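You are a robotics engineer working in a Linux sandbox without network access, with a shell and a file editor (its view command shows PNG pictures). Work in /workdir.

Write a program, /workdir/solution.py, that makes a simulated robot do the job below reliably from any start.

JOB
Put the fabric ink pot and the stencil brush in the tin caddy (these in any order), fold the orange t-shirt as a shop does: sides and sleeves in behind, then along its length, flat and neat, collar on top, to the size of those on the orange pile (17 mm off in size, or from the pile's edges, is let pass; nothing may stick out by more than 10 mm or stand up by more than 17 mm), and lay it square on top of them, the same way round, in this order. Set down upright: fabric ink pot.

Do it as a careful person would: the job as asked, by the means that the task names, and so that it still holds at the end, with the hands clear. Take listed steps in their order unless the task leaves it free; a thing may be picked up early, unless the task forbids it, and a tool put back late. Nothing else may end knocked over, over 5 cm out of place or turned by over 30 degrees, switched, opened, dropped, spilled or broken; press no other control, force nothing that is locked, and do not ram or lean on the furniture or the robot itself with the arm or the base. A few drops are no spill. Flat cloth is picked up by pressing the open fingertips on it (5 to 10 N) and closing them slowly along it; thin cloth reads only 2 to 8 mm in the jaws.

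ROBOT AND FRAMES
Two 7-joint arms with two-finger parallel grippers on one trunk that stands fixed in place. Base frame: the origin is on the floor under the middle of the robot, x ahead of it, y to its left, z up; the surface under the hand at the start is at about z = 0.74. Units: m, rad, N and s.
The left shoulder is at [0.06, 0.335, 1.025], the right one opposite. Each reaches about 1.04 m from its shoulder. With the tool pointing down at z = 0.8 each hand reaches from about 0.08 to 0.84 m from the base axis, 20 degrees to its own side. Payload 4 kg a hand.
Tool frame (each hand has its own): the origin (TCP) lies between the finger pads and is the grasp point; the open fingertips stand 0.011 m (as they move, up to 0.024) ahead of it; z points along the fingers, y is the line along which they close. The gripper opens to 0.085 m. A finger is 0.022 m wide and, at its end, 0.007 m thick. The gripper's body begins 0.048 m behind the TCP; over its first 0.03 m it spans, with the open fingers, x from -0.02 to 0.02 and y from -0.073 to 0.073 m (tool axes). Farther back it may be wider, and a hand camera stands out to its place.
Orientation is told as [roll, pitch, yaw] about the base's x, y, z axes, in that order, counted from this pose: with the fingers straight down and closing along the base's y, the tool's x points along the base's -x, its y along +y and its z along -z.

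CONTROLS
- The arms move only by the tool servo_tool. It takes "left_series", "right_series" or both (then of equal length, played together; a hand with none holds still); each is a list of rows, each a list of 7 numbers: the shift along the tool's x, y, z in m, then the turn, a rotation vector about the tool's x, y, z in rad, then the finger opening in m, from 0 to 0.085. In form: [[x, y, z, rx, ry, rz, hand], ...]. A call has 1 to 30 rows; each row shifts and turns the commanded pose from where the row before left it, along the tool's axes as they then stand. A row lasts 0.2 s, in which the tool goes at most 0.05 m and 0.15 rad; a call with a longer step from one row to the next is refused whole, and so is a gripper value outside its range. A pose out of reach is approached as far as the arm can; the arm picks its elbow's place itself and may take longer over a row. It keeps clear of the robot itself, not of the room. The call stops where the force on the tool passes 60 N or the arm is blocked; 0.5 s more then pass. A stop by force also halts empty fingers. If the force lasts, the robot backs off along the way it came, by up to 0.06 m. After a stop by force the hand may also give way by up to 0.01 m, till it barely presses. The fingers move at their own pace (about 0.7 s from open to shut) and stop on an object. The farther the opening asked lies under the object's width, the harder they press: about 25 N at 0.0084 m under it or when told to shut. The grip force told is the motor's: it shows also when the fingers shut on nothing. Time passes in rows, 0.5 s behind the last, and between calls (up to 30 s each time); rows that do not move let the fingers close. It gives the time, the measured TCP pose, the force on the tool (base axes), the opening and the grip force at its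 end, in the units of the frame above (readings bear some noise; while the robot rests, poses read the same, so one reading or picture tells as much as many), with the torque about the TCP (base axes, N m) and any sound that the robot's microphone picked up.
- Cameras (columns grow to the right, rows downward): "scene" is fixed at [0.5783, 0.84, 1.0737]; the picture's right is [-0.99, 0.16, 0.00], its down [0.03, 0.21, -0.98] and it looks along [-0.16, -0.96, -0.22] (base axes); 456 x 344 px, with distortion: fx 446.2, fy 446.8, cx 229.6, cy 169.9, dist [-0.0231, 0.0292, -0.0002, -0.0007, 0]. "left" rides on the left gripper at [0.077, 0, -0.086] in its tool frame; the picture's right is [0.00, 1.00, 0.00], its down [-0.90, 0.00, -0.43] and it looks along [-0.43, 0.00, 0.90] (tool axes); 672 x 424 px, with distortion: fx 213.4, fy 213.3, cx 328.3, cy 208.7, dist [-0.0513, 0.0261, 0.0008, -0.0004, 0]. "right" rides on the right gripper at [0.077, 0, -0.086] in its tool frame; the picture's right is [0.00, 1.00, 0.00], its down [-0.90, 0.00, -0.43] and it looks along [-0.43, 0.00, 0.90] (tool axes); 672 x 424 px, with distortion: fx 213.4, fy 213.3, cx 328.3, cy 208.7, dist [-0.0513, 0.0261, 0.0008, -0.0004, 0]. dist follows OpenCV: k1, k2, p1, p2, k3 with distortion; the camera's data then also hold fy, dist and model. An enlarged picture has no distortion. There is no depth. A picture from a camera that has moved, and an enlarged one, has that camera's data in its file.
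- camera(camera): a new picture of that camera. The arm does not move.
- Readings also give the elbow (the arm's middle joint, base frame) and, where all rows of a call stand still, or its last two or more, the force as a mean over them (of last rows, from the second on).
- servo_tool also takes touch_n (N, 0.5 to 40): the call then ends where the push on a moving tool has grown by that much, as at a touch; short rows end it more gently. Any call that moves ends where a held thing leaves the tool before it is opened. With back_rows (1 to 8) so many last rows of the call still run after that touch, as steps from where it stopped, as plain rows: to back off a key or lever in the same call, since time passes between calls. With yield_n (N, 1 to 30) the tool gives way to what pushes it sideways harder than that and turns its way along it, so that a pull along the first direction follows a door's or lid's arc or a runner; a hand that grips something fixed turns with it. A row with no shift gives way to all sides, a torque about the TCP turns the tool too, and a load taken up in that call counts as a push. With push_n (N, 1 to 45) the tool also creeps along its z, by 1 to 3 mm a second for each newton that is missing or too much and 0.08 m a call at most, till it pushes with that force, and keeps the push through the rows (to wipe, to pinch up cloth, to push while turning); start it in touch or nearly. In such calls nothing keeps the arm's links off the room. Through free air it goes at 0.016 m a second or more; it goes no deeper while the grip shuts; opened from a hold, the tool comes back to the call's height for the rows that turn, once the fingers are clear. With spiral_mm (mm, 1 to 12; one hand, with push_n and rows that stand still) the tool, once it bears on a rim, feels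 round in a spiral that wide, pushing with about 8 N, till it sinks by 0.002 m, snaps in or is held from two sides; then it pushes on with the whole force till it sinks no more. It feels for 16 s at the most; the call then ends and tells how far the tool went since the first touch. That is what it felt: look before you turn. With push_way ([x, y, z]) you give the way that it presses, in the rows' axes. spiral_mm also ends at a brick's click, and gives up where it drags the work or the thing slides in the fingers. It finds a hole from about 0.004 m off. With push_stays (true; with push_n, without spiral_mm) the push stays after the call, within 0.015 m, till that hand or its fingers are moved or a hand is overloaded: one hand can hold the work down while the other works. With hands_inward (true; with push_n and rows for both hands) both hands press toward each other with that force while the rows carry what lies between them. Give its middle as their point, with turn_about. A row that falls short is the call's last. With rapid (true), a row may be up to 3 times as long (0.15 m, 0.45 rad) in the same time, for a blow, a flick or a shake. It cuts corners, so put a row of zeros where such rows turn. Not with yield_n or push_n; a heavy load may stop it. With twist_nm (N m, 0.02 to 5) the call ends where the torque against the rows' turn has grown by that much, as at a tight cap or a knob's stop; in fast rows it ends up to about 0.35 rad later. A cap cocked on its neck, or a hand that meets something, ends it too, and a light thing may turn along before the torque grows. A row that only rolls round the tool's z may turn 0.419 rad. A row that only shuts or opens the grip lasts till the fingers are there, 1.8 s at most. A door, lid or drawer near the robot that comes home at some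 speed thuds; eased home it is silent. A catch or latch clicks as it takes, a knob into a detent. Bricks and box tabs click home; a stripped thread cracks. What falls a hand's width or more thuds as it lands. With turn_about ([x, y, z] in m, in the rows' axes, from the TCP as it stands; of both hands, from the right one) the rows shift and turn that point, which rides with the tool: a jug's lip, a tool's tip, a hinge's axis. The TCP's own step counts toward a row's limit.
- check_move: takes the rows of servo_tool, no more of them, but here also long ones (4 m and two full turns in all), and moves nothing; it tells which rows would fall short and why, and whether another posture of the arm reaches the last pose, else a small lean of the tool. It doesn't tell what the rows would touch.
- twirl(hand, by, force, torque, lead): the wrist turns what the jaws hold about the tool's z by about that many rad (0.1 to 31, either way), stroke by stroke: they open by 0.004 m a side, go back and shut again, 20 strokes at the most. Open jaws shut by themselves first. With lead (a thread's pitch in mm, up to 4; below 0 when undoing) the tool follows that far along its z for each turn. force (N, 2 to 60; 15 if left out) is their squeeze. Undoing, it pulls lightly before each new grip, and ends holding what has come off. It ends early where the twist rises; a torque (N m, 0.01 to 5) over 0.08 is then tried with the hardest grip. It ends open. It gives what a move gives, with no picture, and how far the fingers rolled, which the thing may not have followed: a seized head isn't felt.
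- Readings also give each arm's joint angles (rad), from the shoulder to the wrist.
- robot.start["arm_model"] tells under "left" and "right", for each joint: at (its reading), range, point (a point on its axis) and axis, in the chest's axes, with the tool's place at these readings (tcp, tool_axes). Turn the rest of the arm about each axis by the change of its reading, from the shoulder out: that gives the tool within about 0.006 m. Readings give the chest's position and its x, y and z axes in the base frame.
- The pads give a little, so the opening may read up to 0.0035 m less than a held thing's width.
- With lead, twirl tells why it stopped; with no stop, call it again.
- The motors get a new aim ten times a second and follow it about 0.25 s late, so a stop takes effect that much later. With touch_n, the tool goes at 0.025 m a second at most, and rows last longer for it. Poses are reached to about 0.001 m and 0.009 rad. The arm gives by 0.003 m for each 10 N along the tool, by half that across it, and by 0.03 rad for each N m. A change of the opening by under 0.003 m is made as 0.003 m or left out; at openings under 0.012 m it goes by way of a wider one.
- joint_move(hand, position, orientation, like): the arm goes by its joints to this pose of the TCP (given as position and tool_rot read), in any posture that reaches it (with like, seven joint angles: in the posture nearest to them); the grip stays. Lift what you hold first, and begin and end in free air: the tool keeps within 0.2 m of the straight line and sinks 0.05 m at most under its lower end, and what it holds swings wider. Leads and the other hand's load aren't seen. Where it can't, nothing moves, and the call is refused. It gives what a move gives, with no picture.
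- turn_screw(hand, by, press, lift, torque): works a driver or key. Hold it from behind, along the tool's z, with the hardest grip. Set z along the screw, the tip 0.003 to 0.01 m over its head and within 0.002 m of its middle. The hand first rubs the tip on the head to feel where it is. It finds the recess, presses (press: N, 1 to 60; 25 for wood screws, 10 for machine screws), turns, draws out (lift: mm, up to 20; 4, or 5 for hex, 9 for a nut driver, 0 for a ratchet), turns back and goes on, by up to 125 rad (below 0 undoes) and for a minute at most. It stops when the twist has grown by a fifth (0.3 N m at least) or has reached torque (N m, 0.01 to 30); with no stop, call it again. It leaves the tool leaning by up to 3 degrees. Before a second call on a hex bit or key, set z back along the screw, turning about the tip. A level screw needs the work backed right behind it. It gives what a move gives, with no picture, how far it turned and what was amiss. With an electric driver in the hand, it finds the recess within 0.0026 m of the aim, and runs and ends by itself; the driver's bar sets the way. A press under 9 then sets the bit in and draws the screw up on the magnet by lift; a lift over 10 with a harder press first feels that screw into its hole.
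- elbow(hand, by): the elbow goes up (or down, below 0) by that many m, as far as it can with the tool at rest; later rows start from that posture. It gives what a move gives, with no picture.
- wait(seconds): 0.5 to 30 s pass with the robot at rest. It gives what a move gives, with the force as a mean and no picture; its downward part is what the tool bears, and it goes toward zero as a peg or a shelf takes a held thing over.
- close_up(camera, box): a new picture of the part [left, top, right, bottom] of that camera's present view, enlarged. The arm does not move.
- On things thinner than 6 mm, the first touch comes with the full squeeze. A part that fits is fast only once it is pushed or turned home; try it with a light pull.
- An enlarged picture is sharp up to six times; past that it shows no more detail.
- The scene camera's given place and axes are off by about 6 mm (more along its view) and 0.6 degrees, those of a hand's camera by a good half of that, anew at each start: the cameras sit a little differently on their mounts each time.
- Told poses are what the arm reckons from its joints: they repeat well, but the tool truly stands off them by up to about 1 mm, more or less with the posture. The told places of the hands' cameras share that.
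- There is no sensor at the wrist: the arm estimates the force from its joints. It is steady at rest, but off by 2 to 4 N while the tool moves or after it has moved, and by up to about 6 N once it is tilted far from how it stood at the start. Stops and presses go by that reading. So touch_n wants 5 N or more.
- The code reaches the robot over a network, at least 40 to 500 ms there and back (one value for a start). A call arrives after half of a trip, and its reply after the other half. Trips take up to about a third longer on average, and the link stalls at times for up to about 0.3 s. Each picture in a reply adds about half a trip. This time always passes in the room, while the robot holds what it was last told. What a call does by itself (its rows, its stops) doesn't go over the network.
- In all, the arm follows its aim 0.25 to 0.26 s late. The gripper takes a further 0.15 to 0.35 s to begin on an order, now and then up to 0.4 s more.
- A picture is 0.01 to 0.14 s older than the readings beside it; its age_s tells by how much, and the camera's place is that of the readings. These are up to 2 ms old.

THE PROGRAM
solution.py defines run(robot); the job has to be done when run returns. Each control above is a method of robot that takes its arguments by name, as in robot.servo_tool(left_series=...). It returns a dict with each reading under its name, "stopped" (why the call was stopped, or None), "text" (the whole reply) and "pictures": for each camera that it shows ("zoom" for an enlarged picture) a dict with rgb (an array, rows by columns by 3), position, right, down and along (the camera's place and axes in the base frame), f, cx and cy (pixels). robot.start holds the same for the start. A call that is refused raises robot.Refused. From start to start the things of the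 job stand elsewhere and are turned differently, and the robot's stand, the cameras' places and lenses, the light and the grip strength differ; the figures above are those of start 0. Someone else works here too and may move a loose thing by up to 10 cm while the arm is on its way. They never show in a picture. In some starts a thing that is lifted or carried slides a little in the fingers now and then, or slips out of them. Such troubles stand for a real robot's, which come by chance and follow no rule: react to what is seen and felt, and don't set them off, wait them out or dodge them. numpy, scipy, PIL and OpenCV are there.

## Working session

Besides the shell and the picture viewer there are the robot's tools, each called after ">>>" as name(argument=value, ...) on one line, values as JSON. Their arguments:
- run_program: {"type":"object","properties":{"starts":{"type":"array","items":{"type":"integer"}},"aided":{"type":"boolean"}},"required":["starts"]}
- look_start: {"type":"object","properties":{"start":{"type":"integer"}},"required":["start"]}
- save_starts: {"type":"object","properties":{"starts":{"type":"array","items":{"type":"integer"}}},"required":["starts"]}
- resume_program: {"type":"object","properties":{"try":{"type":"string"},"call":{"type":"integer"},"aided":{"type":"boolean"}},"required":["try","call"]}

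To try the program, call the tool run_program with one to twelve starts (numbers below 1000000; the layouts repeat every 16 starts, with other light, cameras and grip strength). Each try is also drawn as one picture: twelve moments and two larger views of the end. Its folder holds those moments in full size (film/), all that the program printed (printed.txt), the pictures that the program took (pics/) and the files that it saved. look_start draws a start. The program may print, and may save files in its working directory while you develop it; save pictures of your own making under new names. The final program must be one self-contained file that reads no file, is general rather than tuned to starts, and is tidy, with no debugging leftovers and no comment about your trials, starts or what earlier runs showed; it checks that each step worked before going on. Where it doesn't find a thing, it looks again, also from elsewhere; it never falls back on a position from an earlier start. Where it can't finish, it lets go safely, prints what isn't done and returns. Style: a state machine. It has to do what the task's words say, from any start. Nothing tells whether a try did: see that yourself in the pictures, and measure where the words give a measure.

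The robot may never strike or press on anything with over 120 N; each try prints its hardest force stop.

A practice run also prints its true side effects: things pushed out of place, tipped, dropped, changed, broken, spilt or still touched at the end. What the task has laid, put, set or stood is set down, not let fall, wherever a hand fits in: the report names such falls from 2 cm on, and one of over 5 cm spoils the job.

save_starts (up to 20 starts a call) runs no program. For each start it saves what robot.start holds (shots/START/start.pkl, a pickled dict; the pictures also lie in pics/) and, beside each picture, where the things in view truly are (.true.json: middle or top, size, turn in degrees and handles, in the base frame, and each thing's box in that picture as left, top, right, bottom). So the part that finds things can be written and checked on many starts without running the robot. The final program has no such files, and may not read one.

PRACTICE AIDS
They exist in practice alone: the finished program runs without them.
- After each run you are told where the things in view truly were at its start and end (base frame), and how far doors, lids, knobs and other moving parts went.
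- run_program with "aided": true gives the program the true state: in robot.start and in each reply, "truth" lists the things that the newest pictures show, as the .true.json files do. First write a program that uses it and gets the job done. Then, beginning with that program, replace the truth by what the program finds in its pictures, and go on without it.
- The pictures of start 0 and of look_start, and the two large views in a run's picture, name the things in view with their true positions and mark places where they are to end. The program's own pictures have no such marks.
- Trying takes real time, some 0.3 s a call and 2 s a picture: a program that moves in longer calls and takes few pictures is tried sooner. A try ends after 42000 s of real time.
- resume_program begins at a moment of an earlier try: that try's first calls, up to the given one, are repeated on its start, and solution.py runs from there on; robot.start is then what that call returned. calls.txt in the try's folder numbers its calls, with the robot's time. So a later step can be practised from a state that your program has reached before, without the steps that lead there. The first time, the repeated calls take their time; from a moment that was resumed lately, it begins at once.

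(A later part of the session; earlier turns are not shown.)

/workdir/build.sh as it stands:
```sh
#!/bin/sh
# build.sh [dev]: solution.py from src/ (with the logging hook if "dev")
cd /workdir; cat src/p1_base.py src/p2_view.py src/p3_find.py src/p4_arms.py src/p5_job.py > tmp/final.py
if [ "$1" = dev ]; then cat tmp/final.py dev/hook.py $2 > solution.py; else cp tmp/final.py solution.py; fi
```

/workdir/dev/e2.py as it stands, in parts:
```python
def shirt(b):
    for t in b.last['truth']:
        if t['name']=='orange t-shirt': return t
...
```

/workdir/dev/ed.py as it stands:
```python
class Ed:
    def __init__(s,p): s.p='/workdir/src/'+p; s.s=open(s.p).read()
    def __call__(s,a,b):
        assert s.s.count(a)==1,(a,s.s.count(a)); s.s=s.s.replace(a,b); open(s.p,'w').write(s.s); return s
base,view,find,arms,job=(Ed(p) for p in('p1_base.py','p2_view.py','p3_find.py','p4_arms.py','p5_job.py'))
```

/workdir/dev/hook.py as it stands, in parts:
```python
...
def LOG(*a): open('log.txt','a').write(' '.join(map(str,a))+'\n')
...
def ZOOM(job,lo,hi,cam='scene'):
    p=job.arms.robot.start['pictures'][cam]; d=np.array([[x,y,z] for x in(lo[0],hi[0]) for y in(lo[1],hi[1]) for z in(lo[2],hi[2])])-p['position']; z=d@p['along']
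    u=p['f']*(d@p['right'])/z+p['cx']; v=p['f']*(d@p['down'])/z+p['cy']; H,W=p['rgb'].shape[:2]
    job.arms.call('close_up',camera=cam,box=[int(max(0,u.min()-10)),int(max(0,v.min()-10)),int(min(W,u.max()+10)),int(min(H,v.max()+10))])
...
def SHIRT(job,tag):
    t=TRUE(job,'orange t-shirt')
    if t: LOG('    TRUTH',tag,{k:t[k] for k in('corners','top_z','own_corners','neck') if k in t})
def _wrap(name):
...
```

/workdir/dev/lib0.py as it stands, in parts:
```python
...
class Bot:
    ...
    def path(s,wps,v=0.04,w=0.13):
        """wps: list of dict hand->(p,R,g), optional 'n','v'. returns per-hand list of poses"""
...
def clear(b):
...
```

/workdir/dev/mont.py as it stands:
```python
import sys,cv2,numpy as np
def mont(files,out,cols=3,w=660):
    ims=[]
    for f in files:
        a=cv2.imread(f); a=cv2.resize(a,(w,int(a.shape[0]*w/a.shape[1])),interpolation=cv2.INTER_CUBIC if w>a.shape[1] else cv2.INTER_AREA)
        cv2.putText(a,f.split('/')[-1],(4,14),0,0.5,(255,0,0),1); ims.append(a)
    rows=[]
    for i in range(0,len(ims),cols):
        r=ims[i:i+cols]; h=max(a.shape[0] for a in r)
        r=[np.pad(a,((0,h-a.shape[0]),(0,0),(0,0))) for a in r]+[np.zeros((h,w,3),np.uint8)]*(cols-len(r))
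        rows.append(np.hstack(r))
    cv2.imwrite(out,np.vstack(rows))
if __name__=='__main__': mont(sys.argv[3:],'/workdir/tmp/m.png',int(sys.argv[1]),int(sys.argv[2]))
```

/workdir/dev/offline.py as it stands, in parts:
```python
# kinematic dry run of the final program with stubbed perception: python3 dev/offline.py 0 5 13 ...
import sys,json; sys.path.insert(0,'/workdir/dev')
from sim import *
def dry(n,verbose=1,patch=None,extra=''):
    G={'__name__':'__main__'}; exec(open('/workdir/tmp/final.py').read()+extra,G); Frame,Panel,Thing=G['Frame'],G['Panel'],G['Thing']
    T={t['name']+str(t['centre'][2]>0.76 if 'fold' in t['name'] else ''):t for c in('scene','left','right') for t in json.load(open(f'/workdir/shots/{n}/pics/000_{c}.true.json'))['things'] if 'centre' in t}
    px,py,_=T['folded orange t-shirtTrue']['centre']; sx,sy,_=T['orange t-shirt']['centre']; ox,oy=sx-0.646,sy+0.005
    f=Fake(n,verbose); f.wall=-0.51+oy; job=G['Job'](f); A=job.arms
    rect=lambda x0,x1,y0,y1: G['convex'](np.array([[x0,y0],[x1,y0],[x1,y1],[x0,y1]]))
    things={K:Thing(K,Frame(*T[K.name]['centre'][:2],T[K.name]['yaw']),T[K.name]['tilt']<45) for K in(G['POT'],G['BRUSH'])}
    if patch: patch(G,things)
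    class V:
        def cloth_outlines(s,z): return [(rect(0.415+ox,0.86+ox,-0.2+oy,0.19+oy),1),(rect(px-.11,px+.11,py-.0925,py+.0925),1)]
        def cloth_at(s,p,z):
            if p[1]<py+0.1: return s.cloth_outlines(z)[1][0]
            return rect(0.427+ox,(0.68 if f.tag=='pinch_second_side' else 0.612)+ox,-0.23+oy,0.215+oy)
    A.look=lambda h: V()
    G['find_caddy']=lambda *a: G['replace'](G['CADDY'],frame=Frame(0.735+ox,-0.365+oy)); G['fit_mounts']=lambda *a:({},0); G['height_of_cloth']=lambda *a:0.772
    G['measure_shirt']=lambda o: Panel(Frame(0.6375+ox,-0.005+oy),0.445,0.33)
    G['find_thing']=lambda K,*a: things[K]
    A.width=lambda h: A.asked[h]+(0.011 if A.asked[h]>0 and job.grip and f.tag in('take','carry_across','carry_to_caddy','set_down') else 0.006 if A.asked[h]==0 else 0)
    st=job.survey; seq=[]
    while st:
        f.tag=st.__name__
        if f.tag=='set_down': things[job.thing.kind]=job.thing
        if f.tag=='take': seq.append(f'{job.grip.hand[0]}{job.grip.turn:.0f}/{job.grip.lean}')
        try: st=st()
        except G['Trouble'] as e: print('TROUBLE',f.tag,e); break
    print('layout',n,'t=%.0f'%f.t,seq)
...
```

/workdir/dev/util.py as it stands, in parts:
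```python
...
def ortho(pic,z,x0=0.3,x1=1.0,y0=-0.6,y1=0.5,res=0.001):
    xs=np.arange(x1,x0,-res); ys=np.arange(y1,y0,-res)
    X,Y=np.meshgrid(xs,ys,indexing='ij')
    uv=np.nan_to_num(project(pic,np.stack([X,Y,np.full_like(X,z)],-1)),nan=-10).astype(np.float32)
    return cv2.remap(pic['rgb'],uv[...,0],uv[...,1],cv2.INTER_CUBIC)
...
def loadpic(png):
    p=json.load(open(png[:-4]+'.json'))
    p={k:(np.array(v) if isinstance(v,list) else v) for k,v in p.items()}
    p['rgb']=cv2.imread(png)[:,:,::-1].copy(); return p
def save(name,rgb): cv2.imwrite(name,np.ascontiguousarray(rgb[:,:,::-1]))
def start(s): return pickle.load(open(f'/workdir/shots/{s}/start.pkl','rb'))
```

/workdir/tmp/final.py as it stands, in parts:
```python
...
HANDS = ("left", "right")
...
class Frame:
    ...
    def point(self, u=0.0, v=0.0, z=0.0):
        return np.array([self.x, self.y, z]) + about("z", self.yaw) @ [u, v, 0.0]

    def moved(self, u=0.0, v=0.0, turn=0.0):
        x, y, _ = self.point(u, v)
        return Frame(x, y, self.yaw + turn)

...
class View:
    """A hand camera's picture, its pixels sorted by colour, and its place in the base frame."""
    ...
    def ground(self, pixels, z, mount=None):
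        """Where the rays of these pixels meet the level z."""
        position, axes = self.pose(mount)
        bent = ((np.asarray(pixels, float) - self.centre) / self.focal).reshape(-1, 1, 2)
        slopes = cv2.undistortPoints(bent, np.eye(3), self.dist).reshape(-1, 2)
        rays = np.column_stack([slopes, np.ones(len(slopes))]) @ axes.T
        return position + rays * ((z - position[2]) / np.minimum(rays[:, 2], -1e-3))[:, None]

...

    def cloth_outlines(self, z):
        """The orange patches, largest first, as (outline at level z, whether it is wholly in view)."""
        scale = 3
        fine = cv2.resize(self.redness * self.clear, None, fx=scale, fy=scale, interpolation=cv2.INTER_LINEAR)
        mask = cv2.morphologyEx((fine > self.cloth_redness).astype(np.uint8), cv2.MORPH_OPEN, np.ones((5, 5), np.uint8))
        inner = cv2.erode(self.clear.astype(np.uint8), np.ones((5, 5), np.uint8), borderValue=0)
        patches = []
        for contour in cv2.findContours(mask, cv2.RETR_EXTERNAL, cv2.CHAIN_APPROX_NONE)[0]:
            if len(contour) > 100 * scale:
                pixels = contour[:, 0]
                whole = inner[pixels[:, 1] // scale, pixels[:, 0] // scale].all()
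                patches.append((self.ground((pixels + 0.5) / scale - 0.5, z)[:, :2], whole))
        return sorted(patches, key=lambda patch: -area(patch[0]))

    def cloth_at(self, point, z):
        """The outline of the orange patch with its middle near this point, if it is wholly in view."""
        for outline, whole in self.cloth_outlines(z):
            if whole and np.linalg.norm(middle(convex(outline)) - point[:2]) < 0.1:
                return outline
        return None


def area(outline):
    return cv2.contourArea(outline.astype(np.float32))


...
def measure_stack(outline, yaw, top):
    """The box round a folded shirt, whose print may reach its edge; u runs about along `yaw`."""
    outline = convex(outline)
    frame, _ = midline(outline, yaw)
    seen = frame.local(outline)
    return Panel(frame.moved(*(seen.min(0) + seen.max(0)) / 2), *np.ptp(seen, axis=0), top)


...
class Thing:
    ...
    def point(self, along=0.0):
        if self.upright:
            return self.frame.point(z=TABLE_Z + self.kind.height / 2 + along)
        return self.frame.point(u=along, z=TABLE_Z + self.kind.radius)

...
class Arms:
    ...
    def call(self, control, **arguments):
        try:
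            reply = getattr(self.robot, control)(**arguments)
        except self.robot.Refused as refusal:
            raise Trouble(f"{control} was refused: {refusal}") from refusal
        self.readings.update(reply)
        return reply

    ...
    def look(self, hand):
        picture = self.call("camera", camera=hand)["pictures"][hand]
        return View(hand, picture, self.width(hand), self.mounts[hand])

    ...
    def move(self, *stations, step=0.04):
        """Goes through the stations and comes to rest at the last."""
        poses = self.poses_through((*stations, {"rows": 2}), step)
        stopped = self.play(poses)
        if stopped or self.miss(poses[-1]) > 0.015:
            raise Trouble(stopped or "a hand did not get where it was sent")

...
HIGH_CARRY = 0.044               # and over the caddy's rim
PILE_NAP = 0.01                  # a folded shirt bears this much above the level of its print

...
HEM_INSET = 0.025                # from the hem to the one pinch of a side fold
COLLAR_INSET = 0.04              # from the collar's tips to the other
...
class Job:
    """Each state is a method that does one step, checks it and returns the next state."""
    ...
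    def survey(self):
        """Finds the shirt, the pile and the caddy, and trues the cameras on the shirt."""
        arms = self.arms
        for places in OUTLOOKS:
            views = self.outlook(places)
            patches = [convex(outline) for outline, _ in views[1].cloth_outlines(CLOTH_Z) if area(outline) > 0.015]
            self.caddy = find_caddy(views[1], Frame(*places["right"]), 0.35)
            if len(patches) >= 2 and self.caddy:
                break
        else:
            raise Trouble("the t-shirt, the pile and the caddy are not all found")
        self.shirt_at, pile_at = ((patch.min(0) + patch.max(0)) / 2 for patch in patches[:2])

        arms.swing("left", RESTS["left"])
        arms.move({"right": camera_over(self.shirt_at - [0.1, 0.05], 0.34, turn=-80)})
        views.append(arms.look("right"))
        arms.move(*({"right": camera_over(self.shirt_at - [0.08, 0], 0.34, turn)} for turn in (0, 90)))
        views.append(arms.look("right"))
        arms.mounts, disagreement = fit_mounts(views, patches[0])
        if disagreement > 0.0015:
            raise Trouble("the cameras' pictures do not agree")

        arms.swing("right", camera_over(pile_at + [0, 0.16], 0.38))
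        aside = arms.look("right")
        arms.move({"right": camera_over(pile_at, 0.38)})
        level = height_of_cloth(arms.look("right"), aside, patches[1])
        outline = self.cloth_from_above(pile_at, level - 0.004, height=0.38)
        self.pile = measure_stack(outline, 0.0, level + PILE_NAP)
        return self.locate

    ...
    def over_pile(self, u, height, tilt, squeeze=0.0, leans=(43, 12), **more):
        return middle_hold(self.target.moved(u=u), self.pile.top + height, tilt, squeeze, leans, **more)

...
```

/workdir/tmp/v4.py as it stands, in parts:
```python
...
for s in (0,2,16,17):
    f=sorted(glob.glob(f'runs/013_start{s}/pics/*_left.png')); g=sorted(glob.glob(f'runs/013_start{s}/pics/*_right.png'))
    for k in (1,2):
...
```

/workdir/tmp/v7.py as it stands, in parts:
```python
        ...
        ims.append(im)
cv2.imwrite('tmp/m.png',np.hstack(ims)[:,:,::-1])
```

```bash
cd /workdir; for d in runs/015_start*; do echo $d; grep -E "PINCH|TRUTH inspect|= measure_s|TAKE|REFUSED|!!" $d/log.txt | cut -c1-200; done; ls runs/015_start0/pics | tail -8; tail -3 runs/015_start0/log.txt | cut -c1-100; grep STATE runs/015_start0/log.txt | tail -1
```

```text
runs/015_start0
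    = measure_stack (0.5353,-0.3626,1.5) 0.2208x0.1876 top 0.788
    TAKE fabric ink pot (0.5109,-0.2154,0.0) up=True Grip(hand='right', turn=np.float64(91.49946106916333), lean=15) ([0.51, -0.214, 0.766], -98.0)
    TAKE stencil brush (0.5444,0.2521,0.0) up=True Grip(hand='right', turn=50.70771123706667, lean=15) ([0.545, 0.254, 0.787], -113.0)
    = measure_shirt (0.6403,-0.0074,0.0) 0.4410x0.3251 top 0.745
    PINCH pinch_first_side 0.0043 0.0047
    PINCH pinch_second_side 0.0047 0.0043
    = measure_strip (0.5349,-0.0186,89.2) 0.4357x0.1845 top 0.745
    PINCH pinch_middle 0.0068 0.0083
    TRUTH inspect {'corners': [[0.631, -0.292, 0.787], [0.43, -0.273, 0.796], [0.424, -0.456, 0.794], [0.633, -0.455, 0.795]], 'top_z': 0.831, 'own_corners': [[0.595, -0.319, 0.786], [0.584, -0.401, 0
runs/015_start1
    = measure_stack (0.5340,-0.3602,2.3) 0.2213x0.1882 top 0.786
    TAKE fabric ink pot (0.5733,-0.2094,0.0) up=True Grip(hand='right', turn=np.float64(92.29176482324938), lean=15) ([0.573, -0.209, 0.766], -89.0)
    TAKE stencil brush (0.5941,0.2733,0.0) up=True Grip(hand='right', turn=49.02964841516036, lean=30) ([0.595, 0.273, 0.787], -57.0)
    = measure_shirt (0.6378,-0.0051,0.4) 0.4403x0.3240 top 0.745
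    PINCH pinch_first_side 0.0051 0.0037
    PINCH pinch_second_side 0.0048 0.0041
    = measure_strip (0.5360,-0.0131,90.0) 0.4355x0.1832 top 0.745
    PINCH pinch_middle 0.0065 0.0082
    TRUTH inspect {'corners': [[0.631, -0.461, 0.789], [0.634, -0.266, 0.799], [0.426, -0.264, 0.799], [0.426, -0.459, 0.803]], 'top_z': 0.818, 'own_corners': [[0.604, -0.305, 0.788], [0.588, -0.388, 
runs/015_start10
    = measure_stack (0.5348,-0.4046,-1.9) 0.2236x0.2140 top 0.787
    TAKE fabric ink pot (0.4927,-0.2720,0.0) up=True Grip(hand='right', turn=np.float64(88.08012764156459), lean=15) ([0.493, -0.269, 0.766], -91.0)
    TAKE stencil brush (0.4755,0.1644,0.0) up=True Grip(hand='right', turn=50.449448011070146, lean=15) ([0.478, 0.168, 0.787], -58.0)
    = measure_shirt (0.6383,-0.0579,-0.0) 0.4444x0.3287 top 0.745
    PINCH pinch_first_side 0.004 0.0052
    PINCH pinch_second_side 0.0049 0.0043
    = measure_strip (0.5393,-0.0657,89.2) 0.4379x0.2077 top 0.745
    PINCH pinch_middle 0.0079 0.0052
runs/015_start13
    = measure_stack (0.5845,-0.3610,1.8) 0.2197x0.1911 top 0.784
    TAKE fabric ink pot (0.5772,-0.2087,0.0) up=True Grip(hand='right', turn=np.float64(91.8203413611239), lean=15) ([0.578, -0.208, 0.766], -85.0)
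    TAKE stencil brush (0.5327,0.2651,342.4) up=False Grip(hand='left', turn=np.float64(-17.635747984645995), lean=15) ([0.535, 0.266, 0.752], -17.0)
    TAKE stencil brush (0.5591,-0.2174,336.6) up=False Grip(hand='right', turn=np.float64(-23.419367860719362), lean=15) ([0.561, -0.217, 0.752], -112.0)
    = measure_shirt (0.6878,-0.0059,-0.0) 0.4409x0.3267 top 0.745
    PINCH pinch_first_side 0.0043 0.0055
    PINCH pinch_second_side 0.0043 0.0047
    = measure_strip (0.5820,-0.0154,90.3) 0.4364x0.1906 top 0.745
    PINCH pinch_middle 0.0059 0.0059
    TRUTH inspect {'corners': [[0.688, -0.463, 0.789], [0.674, -0.252, 0.787], [0.475, -0.271, 0.798], [0.474, -0.456, 0.793]], 'top_z': 0.816, 'own_corners': [[0.666, -0.297, 0.789], [0.649, -0.399, 
runs/015_start3
    = measure_stack (0.5347,-0.3623,2.0) 0.2227x0.1898 top 0.786
    TAKE fabric ink pot (0.5602,-0.2096,0.0) up=True Grip(hand='right', turn=np.float64(91.97655324834071), lean=15) ([0.559, -0.208, 0.766], -77.0)
    TAKE stencil brush (0.5634,0.2944,131.8) up=False Grip(hand='left', turn=np.float64(-48.24182522399887), lean=15) ([0.562, 0.296, 0.752], 133.0)
    TAKE stencil brush (0.5088,-0.2212,157.0) up=False Grip(hand='right', turn=np.float64(-22.972033312411103), lean=15) ([0.507, -0.22, 0.752], -112.0)
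    = measure_shirt (0.6394,-0.0057,0.1) 0.4414x0.3249 top 0.745
    PINCH pinch_first_side 0.0045 0.004
    PINCH pinch_second_side 0.004 0.0045
    = measure_strip (0.5339,-0.0125,90.2) 0.4409x0.1931 top 0.745
    PINCH pinch_middle 0.0072 0.008
    TRUTH inspect {'corners': [[0.647, -0.459, 0.79], [0.638, -0.257, 0.799], [0.429, -0.268, 0.808], [0.431, -0.459, 0.803]], 'top_z': 0.816, 'own_corners': [[0.609, -0.277, 0.791], [0.599, -0.397, 0
runs/015_start5
    = measure_stack (0.5355,-0.4120,1.2) 0.2196x0.1866 top 0.788
    TAKE fabric ink pot (0.5002,-0.2595,0.0) up=True Grip(hand='right', turn=np.float64(91.21817319759968), lean=15) ([0.499, -0.257, 0.766], -91.0)
    TAKE stencil brush (0.5408,0.1770,0.0) up=True Grip(hand='right', turn=47.00846581970018, lean=15) ([0.542, 0.18, 0.787], -120.0)
    = measure_shirt (0.6405,-0.0566,0.2) 0.4417x0.3263 top 0.745
    PINCH pinch_first_side 0.004 0.0036
    PINCH pinch_second_side 0.0032 0.0036
    = measure_strip (0.5342,-0.0643,89.3) 0.4387x0.1876 top 0.745
    PINCH pinch_middle 0.0072 0.0064
runs/015_start8
    = measure_stack (0.5261,-0.3587,0.3) 0.2208x0.1889 top 0.786
    TAKE fabric ink pot (0.5247,-0.2165,0.0) up=True Grip(hand='right', turn=np.float64(90.30474184780407), lean=15) ([0.526, -0.217, 0.766], -81.0)
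    TAKE stencil brush (0.6073,0.3073,137.0) up=False Grip(hand='left', turn=np.float64(-42.99279630664785), lean=15) ([0.608, 0.306, 0.752], 137.0)
    TAKE stencil brush (0.5096,-0.2143,155.4) up=False Grip(hand='right', turn=np.float64(-24.626400035249073), lean=15) ([0.51, -0.215, 0.752], 66.0)
    = measure_shirt (0.6368,-0.0057,0.0) 0.4408x0.3251 top 0.745
    PINCH pinch_first_side 0.0048 0.0037
    PINCH pinch_second_side 0.0044 0.0044
    = measure_strip (0.5296,-0.0104,89.5) 0.4385x0.1884 top 0.745
    PINCH pinch_middle 0.0085 0.0061
    TRUTH inspect {'corners': [[0.627, -0.447, 0.79], [0.59, -0.248, 0.796], [0.405, -0.283, 0.795], [0.417, -0.454, 0.792]], 'top_z': 0.821, 'own_corners': [[0.59, -0.3, 0.785], [0.586, -0.407, 0.787
runs/015_start9
    = measure_stack (0.5345,-0.3634,0.5) 0.2226x0.1953 top 0.785
    TAKE fabric ink pot (0.5596,-0.2070,0.0) up=True Grip(hand='right', turn=np.float64(90.52298366350759), lean=15) ([0.559, -0.206, 0.766], -86.0)
    TAKE stencil brush (0.6069,0.2897,276.8) up=False Grip(hand='left', turn=np.float64(-83.17641470805522), lean=15) ([0.61, 0.287, 0.752], -83.0)
    TAKE stencil brush (0.5150,-0.2182,334.6) up=False Grip(hand='right', turn=np.float64(-25.36650664414431), lean=15) ([0.516, -0.218, 0.752], -115.0)
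    = measure_shirt (0.6376,-0.0069,-0.0) 0.4421x0.3267 top 0.745
    PINCH pinch_first_side 0.0045 0.0045
    PINCH pinch_second_side 0.0038 0.0038
    = measure_strip (0.5336,-0.0104,90.7) 0.4362x0.1931 top 0.745
    PINCH pinch_middle 0.007 0.007
    TRUTH inspect {'corners': [[0.629, -0.459, 0.785], [0.622, -0.261, 0.788], [0.423, -0.27, 0.802], [0.42, -0.467, 0.799]], 'top_z': 0.823, 'own_corners': [[0.598, -0.308, 0.789], [0.571, -0.417, 0.
102_right.json
102_right.png
112_zoom.json
112_zoom.png
118_zoom.json
118_zoom.png
121_right.json
121_right.png
       r [ 0.4671 -0.3624  1.0567] F [0.9, 0.2, 0.3] w 0.0853 el [ 0.13 -0.34  1.44] q [-0.1  0.2  0
  [93] t=256.3 camera right  
    TRUTH inspect {'corners': [[0.631, -0.292, 0.787], [0.43, -0.273, 0.796], [0.424, -0.456, 0.794]
STATE inspect call=89 real=1028
```

```bash
cd /workdir; cat > dev/ev.py <<'E'
# ev.py RUN [extra zooms] [starts...] -> tmp/m.png: last right picture from above with the true pile box, and the last zooms
import sys,glob,cv2,numpy as np; sys.path.insert(0,'/workdir/dev')
from util import *
def pile(s):
    s%=16
    return {5:(0.536,-0.41,1),10:(0.536,-0.41,1),13:(0.586,-0.36,1),8:(0.530,-0.359,0)}.get(s,(0.536,-0.36,1))
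def tile(d,extra=0):
    s=int(d.split('start')[1]); px,py,yaw=pile(s)
    f=sorted(glob.glob(d+'/pics/*_right.png'))[-1]; p=loadpic(f)
    im=np.ascontiguousarray(ortho(p,0.80,px-0.15,px+0.1495,py-0.15,py+0.1495,0.001))[:300,:300].copy()
    a=np.radians(yaw); R=np.array([[np.cos(a),-np.sin(a)],[np.sin(a),np.cos(a)]])
    q=np.array([[1,1],[1,-1],[-1,-1],[-1,1]])*[0.1145,0.0945]@R.T
    cv2.polylines(im,[np.round(150-q[:,::-1]*1000).astype(np.int32)],True,(0,255,0),1)
    cv2.putText(im,d.split('/')[-1],(2,12),0,0.45,(0,0,255),1); out=[im]
    for z in sorted(glob.glob(d+'/pics/*_zoom.png'))[::-1][:1+extra]:
        a=cv2.imread(z)[:,:,::-1]; k=min(360/a.shape[1],300/a.shape[0]); a=cv2.resize(a,None,fx=k,fy=k,interpolation=cv2.INTER_AREA)
        out.append(np.pad(a,((0,300-a.shape[0]),(0,360-a.shape[1]),(0,0))))
    o=np.hstack(out); return np.pad(o,((0,0),(0,300+360*(1+extra)-o.shape[1]),(0,0)))
if __name__=='__main__':
    ex=int(sys.argv[2]) if len(sys.argv)>2 else 0; n=3 if ex==0 else 2
    D=sorted(glob.glob(f'runs/{sys.argv[1]}_start*'),key=lambda s:int(s.split('start')[1]))
    if sys.argv[3:]: D=[d for d in D if d.split('start')[1] in sys.argv[3:]]
    T=[tile(d,ex) for d in D]
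    T+=[np.zeros_like(T[0])]*(-len(T)%n)
    save('tmp/m.png',np.vstack([np.hstack(T[i:i+n]) for i in range(0,len(T),n)]))
E
python3 dev/ev.py 015 1
```

```text
(no output)
```

View /workdir/tmp/m.png

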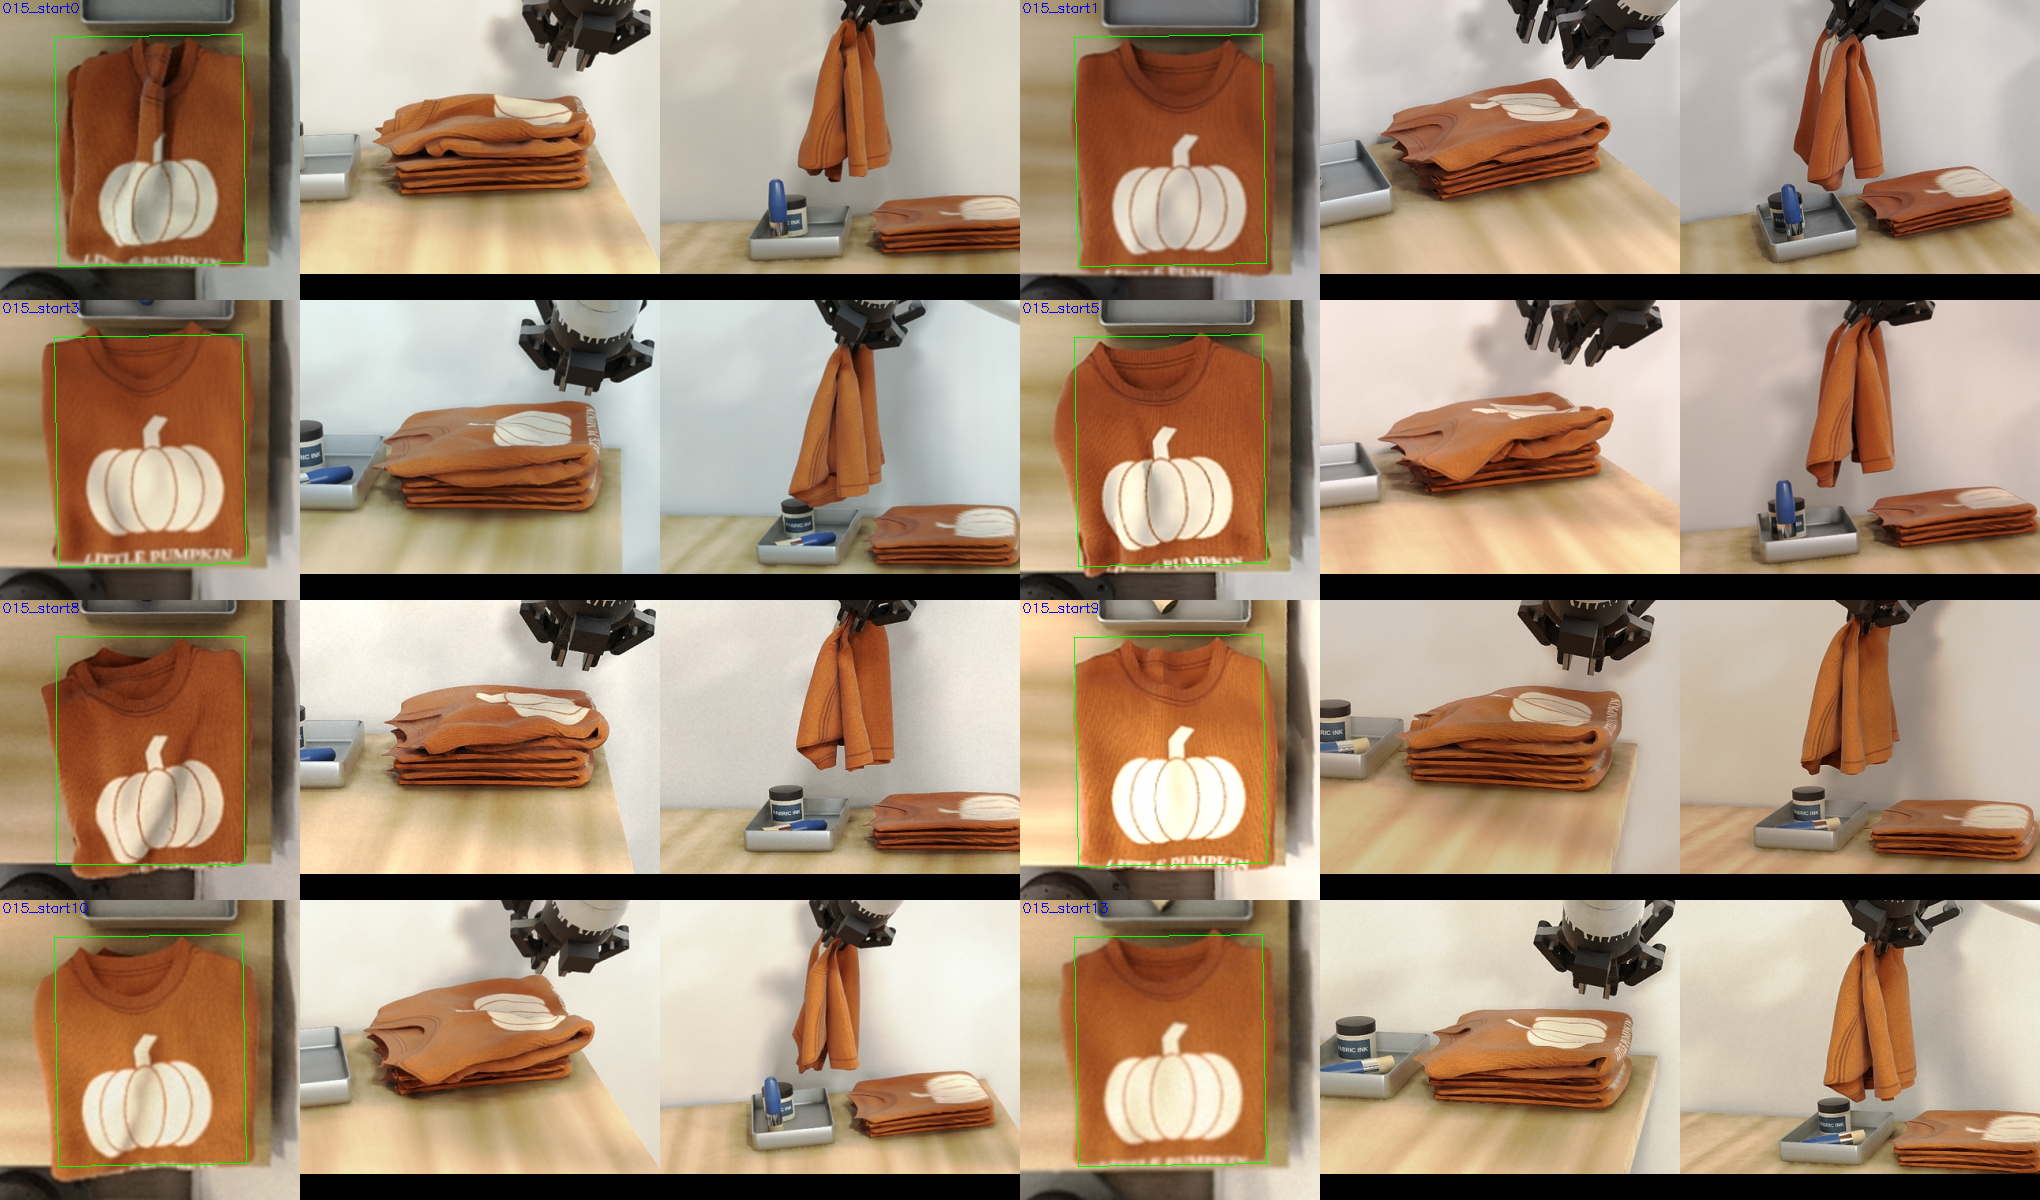

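```bash
cd /workdir; grep STATE runs/015_start10/log.txt | awk '{printf "%s %s %s; ",$2,$3,$4}'; echo; ls runs/015_start10/pics | grep png | head -12 | tr '\n' ' '; f=$(ls runs/015_start10/pics/*right.png | sed -n 7p); g=$(ls runs/015_start9/pics/*right.png | sed -n 7p); python3 dev/mont.py 2 672 $f $g
```

```text
survey call=0 real=0; locate call=15 real=36; approach call=19 real=42; take call=25 real=54; carry_to_caddy call=28 real=59; set_down call=31 real=70; check_caddy call=34 real=76; next_thing call=36 real=78; locate call=36 real=78; approach call=40 real=85; take call=46 real=93; carry_to_caddy call=49 real=98; set_down call=52 real=108; check_caddy call=55 real=115; next_thing call=57 real=118; pinch_first_side call=57 real=118; fold_first_side call=65 real=243; pinch_second_side call=68 real=418; fold_second_side call=73 real=535; pinch_middle call=75 real=639; hang_over_pile call=86 real=954; lay_on_pile call=87 real=1054; release call=89 real=1114; inspect call=92 real=1170; 
000_left.png 000_right.png 000_scene.png 005_left.png 006_right.png 010_right.png 013_right.png 016_right.png 018_right.png 021_right.png 025_left.png 026_right.png 
```

View /workdir/tmp/m.png

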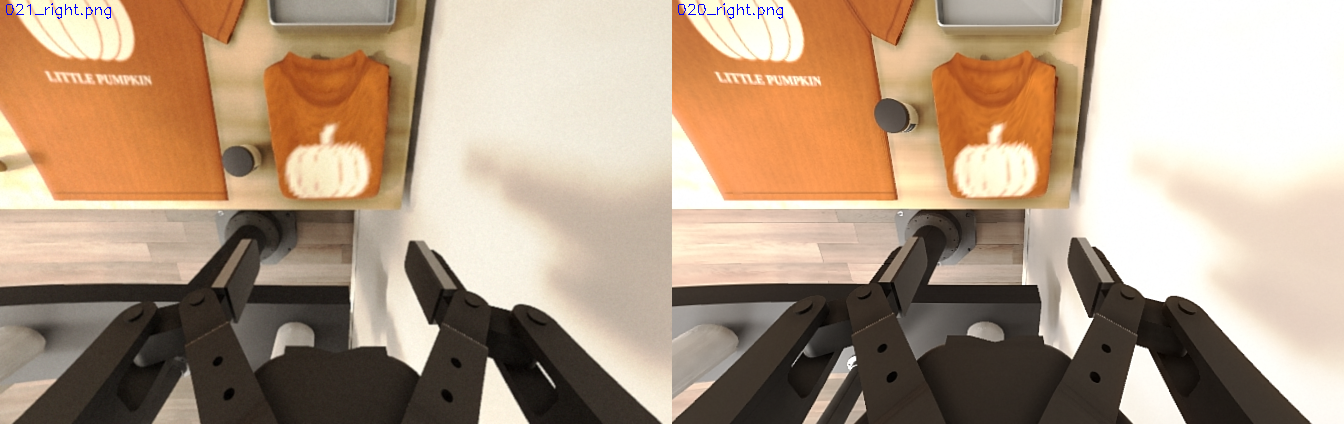

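```bash
cd /workdir; cat > dev/pv.py <<'E'
# helpers to test perception on saved pictures
import sys,glob,re; sys.path.insert(0,'/workdir/dev')
from util import loadpic,save,ortho
exec(open('/workdir/tmp/final.py').read())
def mounts_of(d):
    s=open(d+'/log.txt').read(); s=s[s.index('= fit_mounts'):]; a=re.findall(r'array\(\[(.*?)\]\)',s,re.S)[:2]
    return dict(zip(HANDS,[np.array([float(v) for v in x.split(',')]) for x in a]))
def view_of(f,M=None,opening=0.085):
    h='left' if 'left' in f else 'right'; return View(h,loadpic(f),opening,M[h] if M else np.zeros(6))
E
python3 - <<'E'
import sys; sys.path.insert(0,'dev')
from pv import *
T=[]
for s in (10,9,0,13):
    d=f'runs/015_start{s}'; f=sorted(glob.glob(d+'/pics/*right.png'))[6]; v=view_of(f,mounts_of(d)); rgb=loadpic(f)['rgb']
    print(s,v.cloth_redness)
    r=np.clip((v.redness-0.0)/0.7*255,0,255).astype(np.uint8); c=cv2.applyColorMap(r,cv2.COLORMAP_TURBO)[:,:,::-1].copy()
    m=(v.redness>v.cloth_redness).astype(np.uint8); c[cv2.morphologyEx(m,cv2.MORPH_GRADIENT,np.ones((2,2)))>0]=0
    T.append(cv2.resize(np.vstack([rgb[30:215,215:420],c[30:215,215:420]]),None,fx=2,fy=2,interpolation=cv2.INTER_NEAREST))
save('tmp/m.png',np.hstack(T))
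E
```

```text
10 0.32087058
9 0.3041262
0 0.33067697
13 0.3610899
```

View /workdir/tmp/m.png

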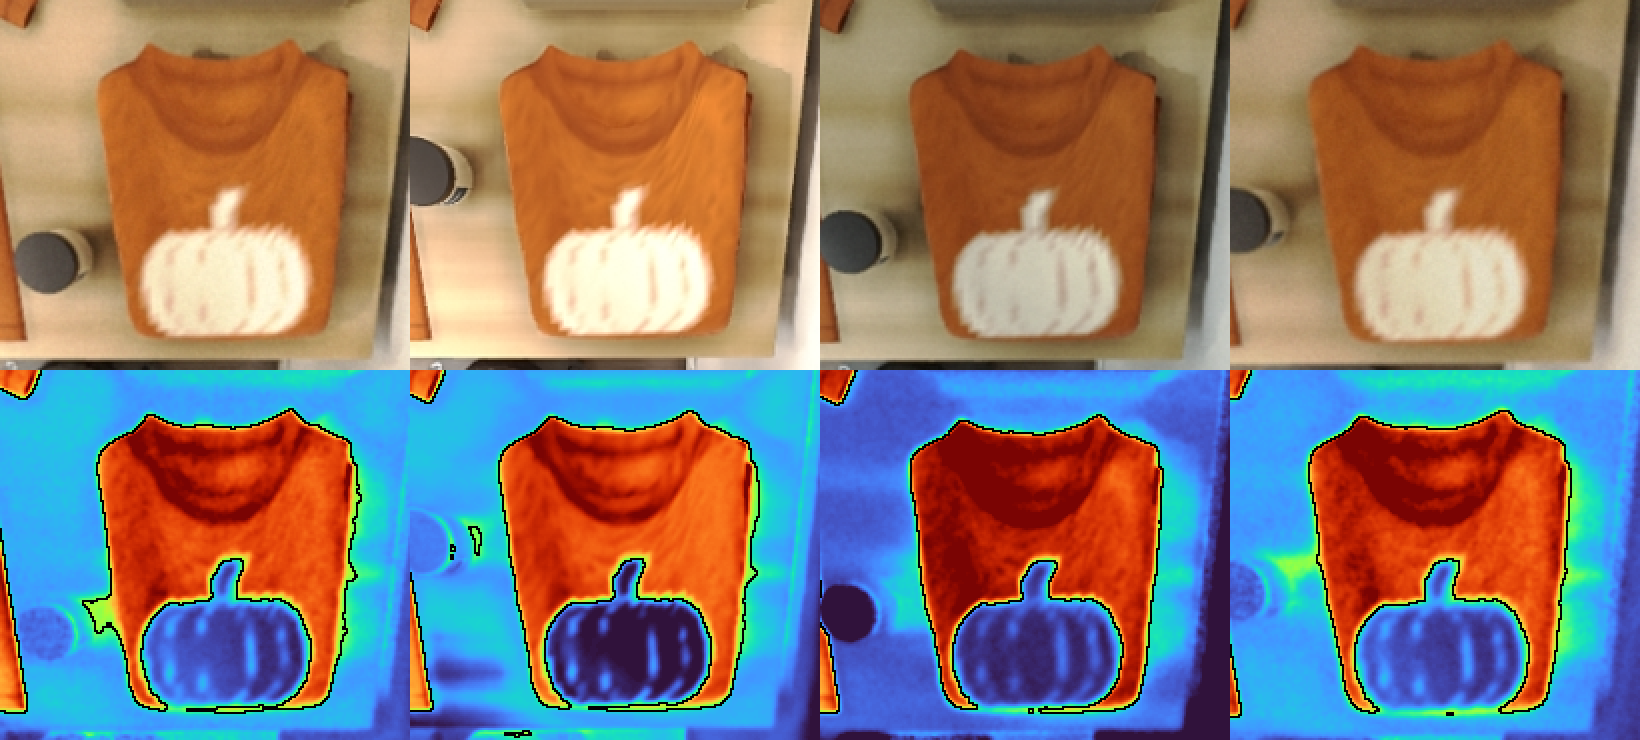

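```bash
cd /workdir; PYTHONPATH=dev python3 - <<'E'
from ed import *
s=view.s; a=s.index('    def cloth_outlines(self, z):'); b=s.index('    def cloth_at(')
view(s[a:b],'''    def cloth_outlines(self, z):
        """The orange patches, largest first, as (outline at level z, whether it is wholly in view)."""
        scale = 3
        fine = cv2.resize(self.redness * self.clear, None, fx=scale, fy=scale, interpolation=cv2.INTER_LINEAR)
        inner = cv2.erode(self.clear.astype(np.uint8), np.ones((5, 5), np.uint8), borderValue=0)
        patches = []
        for rough in contours(fine > self.cloth_redness):
            inside = cv2.fillPoly(np.zeros(fine.shape, np.uint8), [rough], 1) > 0
            level = np.median(fine[inside & (fine > self.cloth_redness)]) - 0.17      # leaves out its shadow
            for pixels in contours(inside & (fine > level)):
                whole = inner[pixels[:, 1] // scale, pixels[:, 0] // scale].all()
                patches.append((self.ground((pixels + 0.5) / scale - 0.5, z)[:, :2], whole))
        return sorted(patches, key=lambda patch: -area(patch[0]))

''')
view('''def area(outline):''','''def contours(mask):
    """The pixels round each large patch of a mask."""
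    mask = cv2.morphologyEx(mask.astype(np.uint8), cv2.MORPH_OPEN, np.ones((5, 5), np.uint8))
    return [line[:, 0] for line in cv2.findContours(mask, cv2.RETR_EXTERNAL, cv2.CHAIN_APPROX_NONE)[0] if len(line) > 300]


def area(outline):''')
job('PILE_NAP = 0.01 ','PILE_NAP = 0.006')
E
./build.sh dev; python3 - <<'E'
import sys; sys.path.insert(0,'dev')
from pv import *
from ev import pile
for s in (0,1,3,5,8,9,10,13):
    d=f'runs/015_start{s}'; f=sorted(glob.glob(d+'/pics/*right.png'))[6]; v=view_of(f,mounts_of(d)); px,py,yaw=pile(s)
    o=v.cloth_at(np.array([px,py]),0.772); p=measure_stack(o,0,0.782)
    print(s,'%.1f %.1f yaw %.1f  %.4f x %.4f'%((p.frame.x-px)*1e3,(p.frame.y-py)*1e3,p.frame.yaw-yaw,p.length,p.width), 'near %.1f far %.1f'%((p.frame.x-p.length/2-px+0.1145)*1e3,(p.frame.x+p.length/2-px-0.1145)*1e3))
E
```

```text
0 0.4 -2.6 yaw 0.4  0.2167 x 0.1851 near 6.5 far -5.7
1 -0.7 -0.5 yaw 1.0  0.2162 x 0.1847 near 5.7 far -7.1
3 0.0 -2.3 yaw 0.7  0.2172 x 0.1852 near 5.9 far -5.9
5 0.7 -2.1 yaw 0.1  0.2163 x 0.1851 near 7.0 far -5.7
8 -2.6 -0.2 yaw -0.0  0.2157 x 0.1843 near 4.1 far -9.2
9 -0.5 -2.0 yaw 0.2  0.2173 x 0.1867 near 5.3 far -6.3
10 -0.8 -2.1 yaw -0.2  0.2171 x 0.1878 near 5.1 far -6.8
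13 -0.5 -1.8 yaw 0.5  0.2143 x 0.1849 near 6.9 far -7.8
```

```bash
cd /workdir; PYTHONPATH=dev python3 - <<'E'
from ed import *
job('''BEND_TAKES = 0.017               # of the shirt's length, where it is folded across
''','''BEND_TAKES = 0.022               # of the shirt's length, where it is folded across
NARROWER = (0.0, 0.0)            # than the pile at the hem and at the collar, as the sides roll out while it hangs
SQUEEZE = 0.022                  # how far each hand comes in while the folded shirt hangs
SPREAD = {"left": 0.0476, "right": -0.06}
''')
job('''    spread = {"left": 0.0476 - 0.022 * squeeze, "right": 0.022 * squeeze - 0.06}
''','''    spread = {"left": SPREAD["left"] - SQUEEZE * squeeze, "right": SPREAD["right"] + SQUEEZE * squeeze}
''')
job('''        self.fold_line = self.shirt.frame.moved((HEM_INSET - COLLAR_INSET) / 2, self.pile.width / 2 + 0.001)
''','''        width, taper = self.strip_shape()
        self.fold_line = self.shirt.frame.moved((HEM_INSET - COLLAR_INSET) / 2, width / 2 + 0.001, -taper / 2)
''')
job('''        self.fold_line = edge.moved(hem + (self.shirt.length + HEM_INSET - COLLAR_INSET) / 2, -self.pile.width + 0.001)
''','''        width, taper = self.strip_shape()
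        self.fold_line = edge.moved(hem + (self.shirt.length + HEM_INSET - COLLAR_INSET) / 2, 0.001 - width, taper)
''')
job('''    def pinch_first_side(self):''','''    def strip_shape(self):
        """The mean width of the shirt with its sides folded in, and the angle between its edges."""
        return self.pile.width - np.mean(NARROWER), np.degrees((NARROWER[1] - NARROWER[0]) / self.shirt.length)

    def pinch_first_side(self):''')
job('''abs(strip.width - self.pile.width) > 0.02''','''abs(strip.width - self.strip_shape()[0]) > 0.02''')
job('''        fold = 0.0165 - self.pile.length / 2
        self.arms.move(self.over''','''        fold = 0.0165 - self.pile.length / 2
        self.arms.move(self.over''')
job('''self.over_pile(fold + 0.008, height, 10, -0.55,''','''self.over_pile(fold + 0.008, height, 10, -0.012 / SQUEEZE,''')
job('''        self.pile = measure_stack(outline, 0.0, level + PILE_NAP)''','''        self.pile = measure_stack(outline, 0.0, level + PILE_NAP)''')
E
cat >> dev/hook.py <<'E'
import os as _os
def TICKET(name):
    for i in range(99):
        try: _os.mkdir(f'/workdir/tmp/tickets/{name}_{i}'); return i
        except FileExistsError: pass
E
mkdir -p tmp/tickets
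cat > dev/x1.py <<'E'
VAR=[((0.004,0.004),0.0476,(0.016,0.022,0.016)),((0.004,0.016),0.0476,(0.016,0.008,0.016)),((0.012,0.02),0.0476,(0.008,0.016,0.008)),
     ((0.004,0.004),0.056,(0.016,0.022,0.016)),((0.004,0.016),0.056,(0.016,0.008,0.016)),((0.012,0.02),0.052,(0.008,0.016,0.008))]
def _lay(s):
    global SQUEEZE
    fold=0.0165-s.pile.length/2; c=s.pile.frame.point(z=0.74)
    for k,SQUEEZE in enumerate(V[2]):
        if k: s.arms.move(s.over_pile(fold+0.025,0.043,17,0.1),s.over_pile(0.044,0.163,24,0.8,(46,5)),s.over_pile(0.10,0.248,30,1.0,(48,3)),{'rows':3},step=0.03)
        way=[s.over_pile(0.12,0.218,32,1.0,(48,3)),s.over_pile(0.064,0.163,24,0.8,(46,5)),s.over_pile(fold+0.025,0.043,17,0.1),s.over_pile(fold,0.02,15)]
        if k==0:
            for w in way[:2]:
                s.arms.move(w,step=0.028); ZOOM(s,c+[-0.05,-0.1,0.02],c+[0.25,0.1,0.3])
            way=way[2:]
        s.arms.move(*way,step=0.028)
        s.arms.look('left'); s.arms.look('right'); s.arms.call('camera',camera='scene'); SHIRT(s,f'lay{k}')
    return s.release
_lay.__name__='lay_on_pile'; Job.lay_on_pile=_lay; _wrap('lay_on_pile')
def run(robot):
    global V,NARROWER,SQUEEZE
    LOG('cwd',_os.getcwd())
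    try: i=TICKET('x1')
    except Exception as e: LOG(e); i=int(abs(robot.start['left_position'][0])*1e4)
    V=VAR[i%len(VAR)]; LOG('VAR',i,V); NARROWER=V[0]; SPREAD['left']=V[1]; SQUEEZE=V[2][0]
    Job(robot).run()
E
./build.sh dev dev/x1.py; python3 -c "import solution"; python3 dev/offline.py 0 13| tail -4
```

```text
  pinch_middle   t=230 armgrip=0.084 | l [ 0.5  1.  -0.7  1.9  1.8  1.1 -2.4] r [ 0.4  1.  -0.3  1.3  0.5  0.8 -0.9]
  hang_over_pile t=236 grip=0.016 step=0.415 | l [ 0.4  1.3 -1.4  0.6  1.2  0.8  0.9] r [-0.1  0.4 -0.   1.5  0.   0.7 -1.5]
  lay_on_pile    t=240 grip=0.016 | l [ 0.4  1.2 -1.   1.4  1.6  0.4 -0.3] r [ 0.1  0.5  0.3  2.2  0.3  0.2 -1.8]
layout 13 t=252 ['r90/15', 'l-17/15', 'r-25/15']
```

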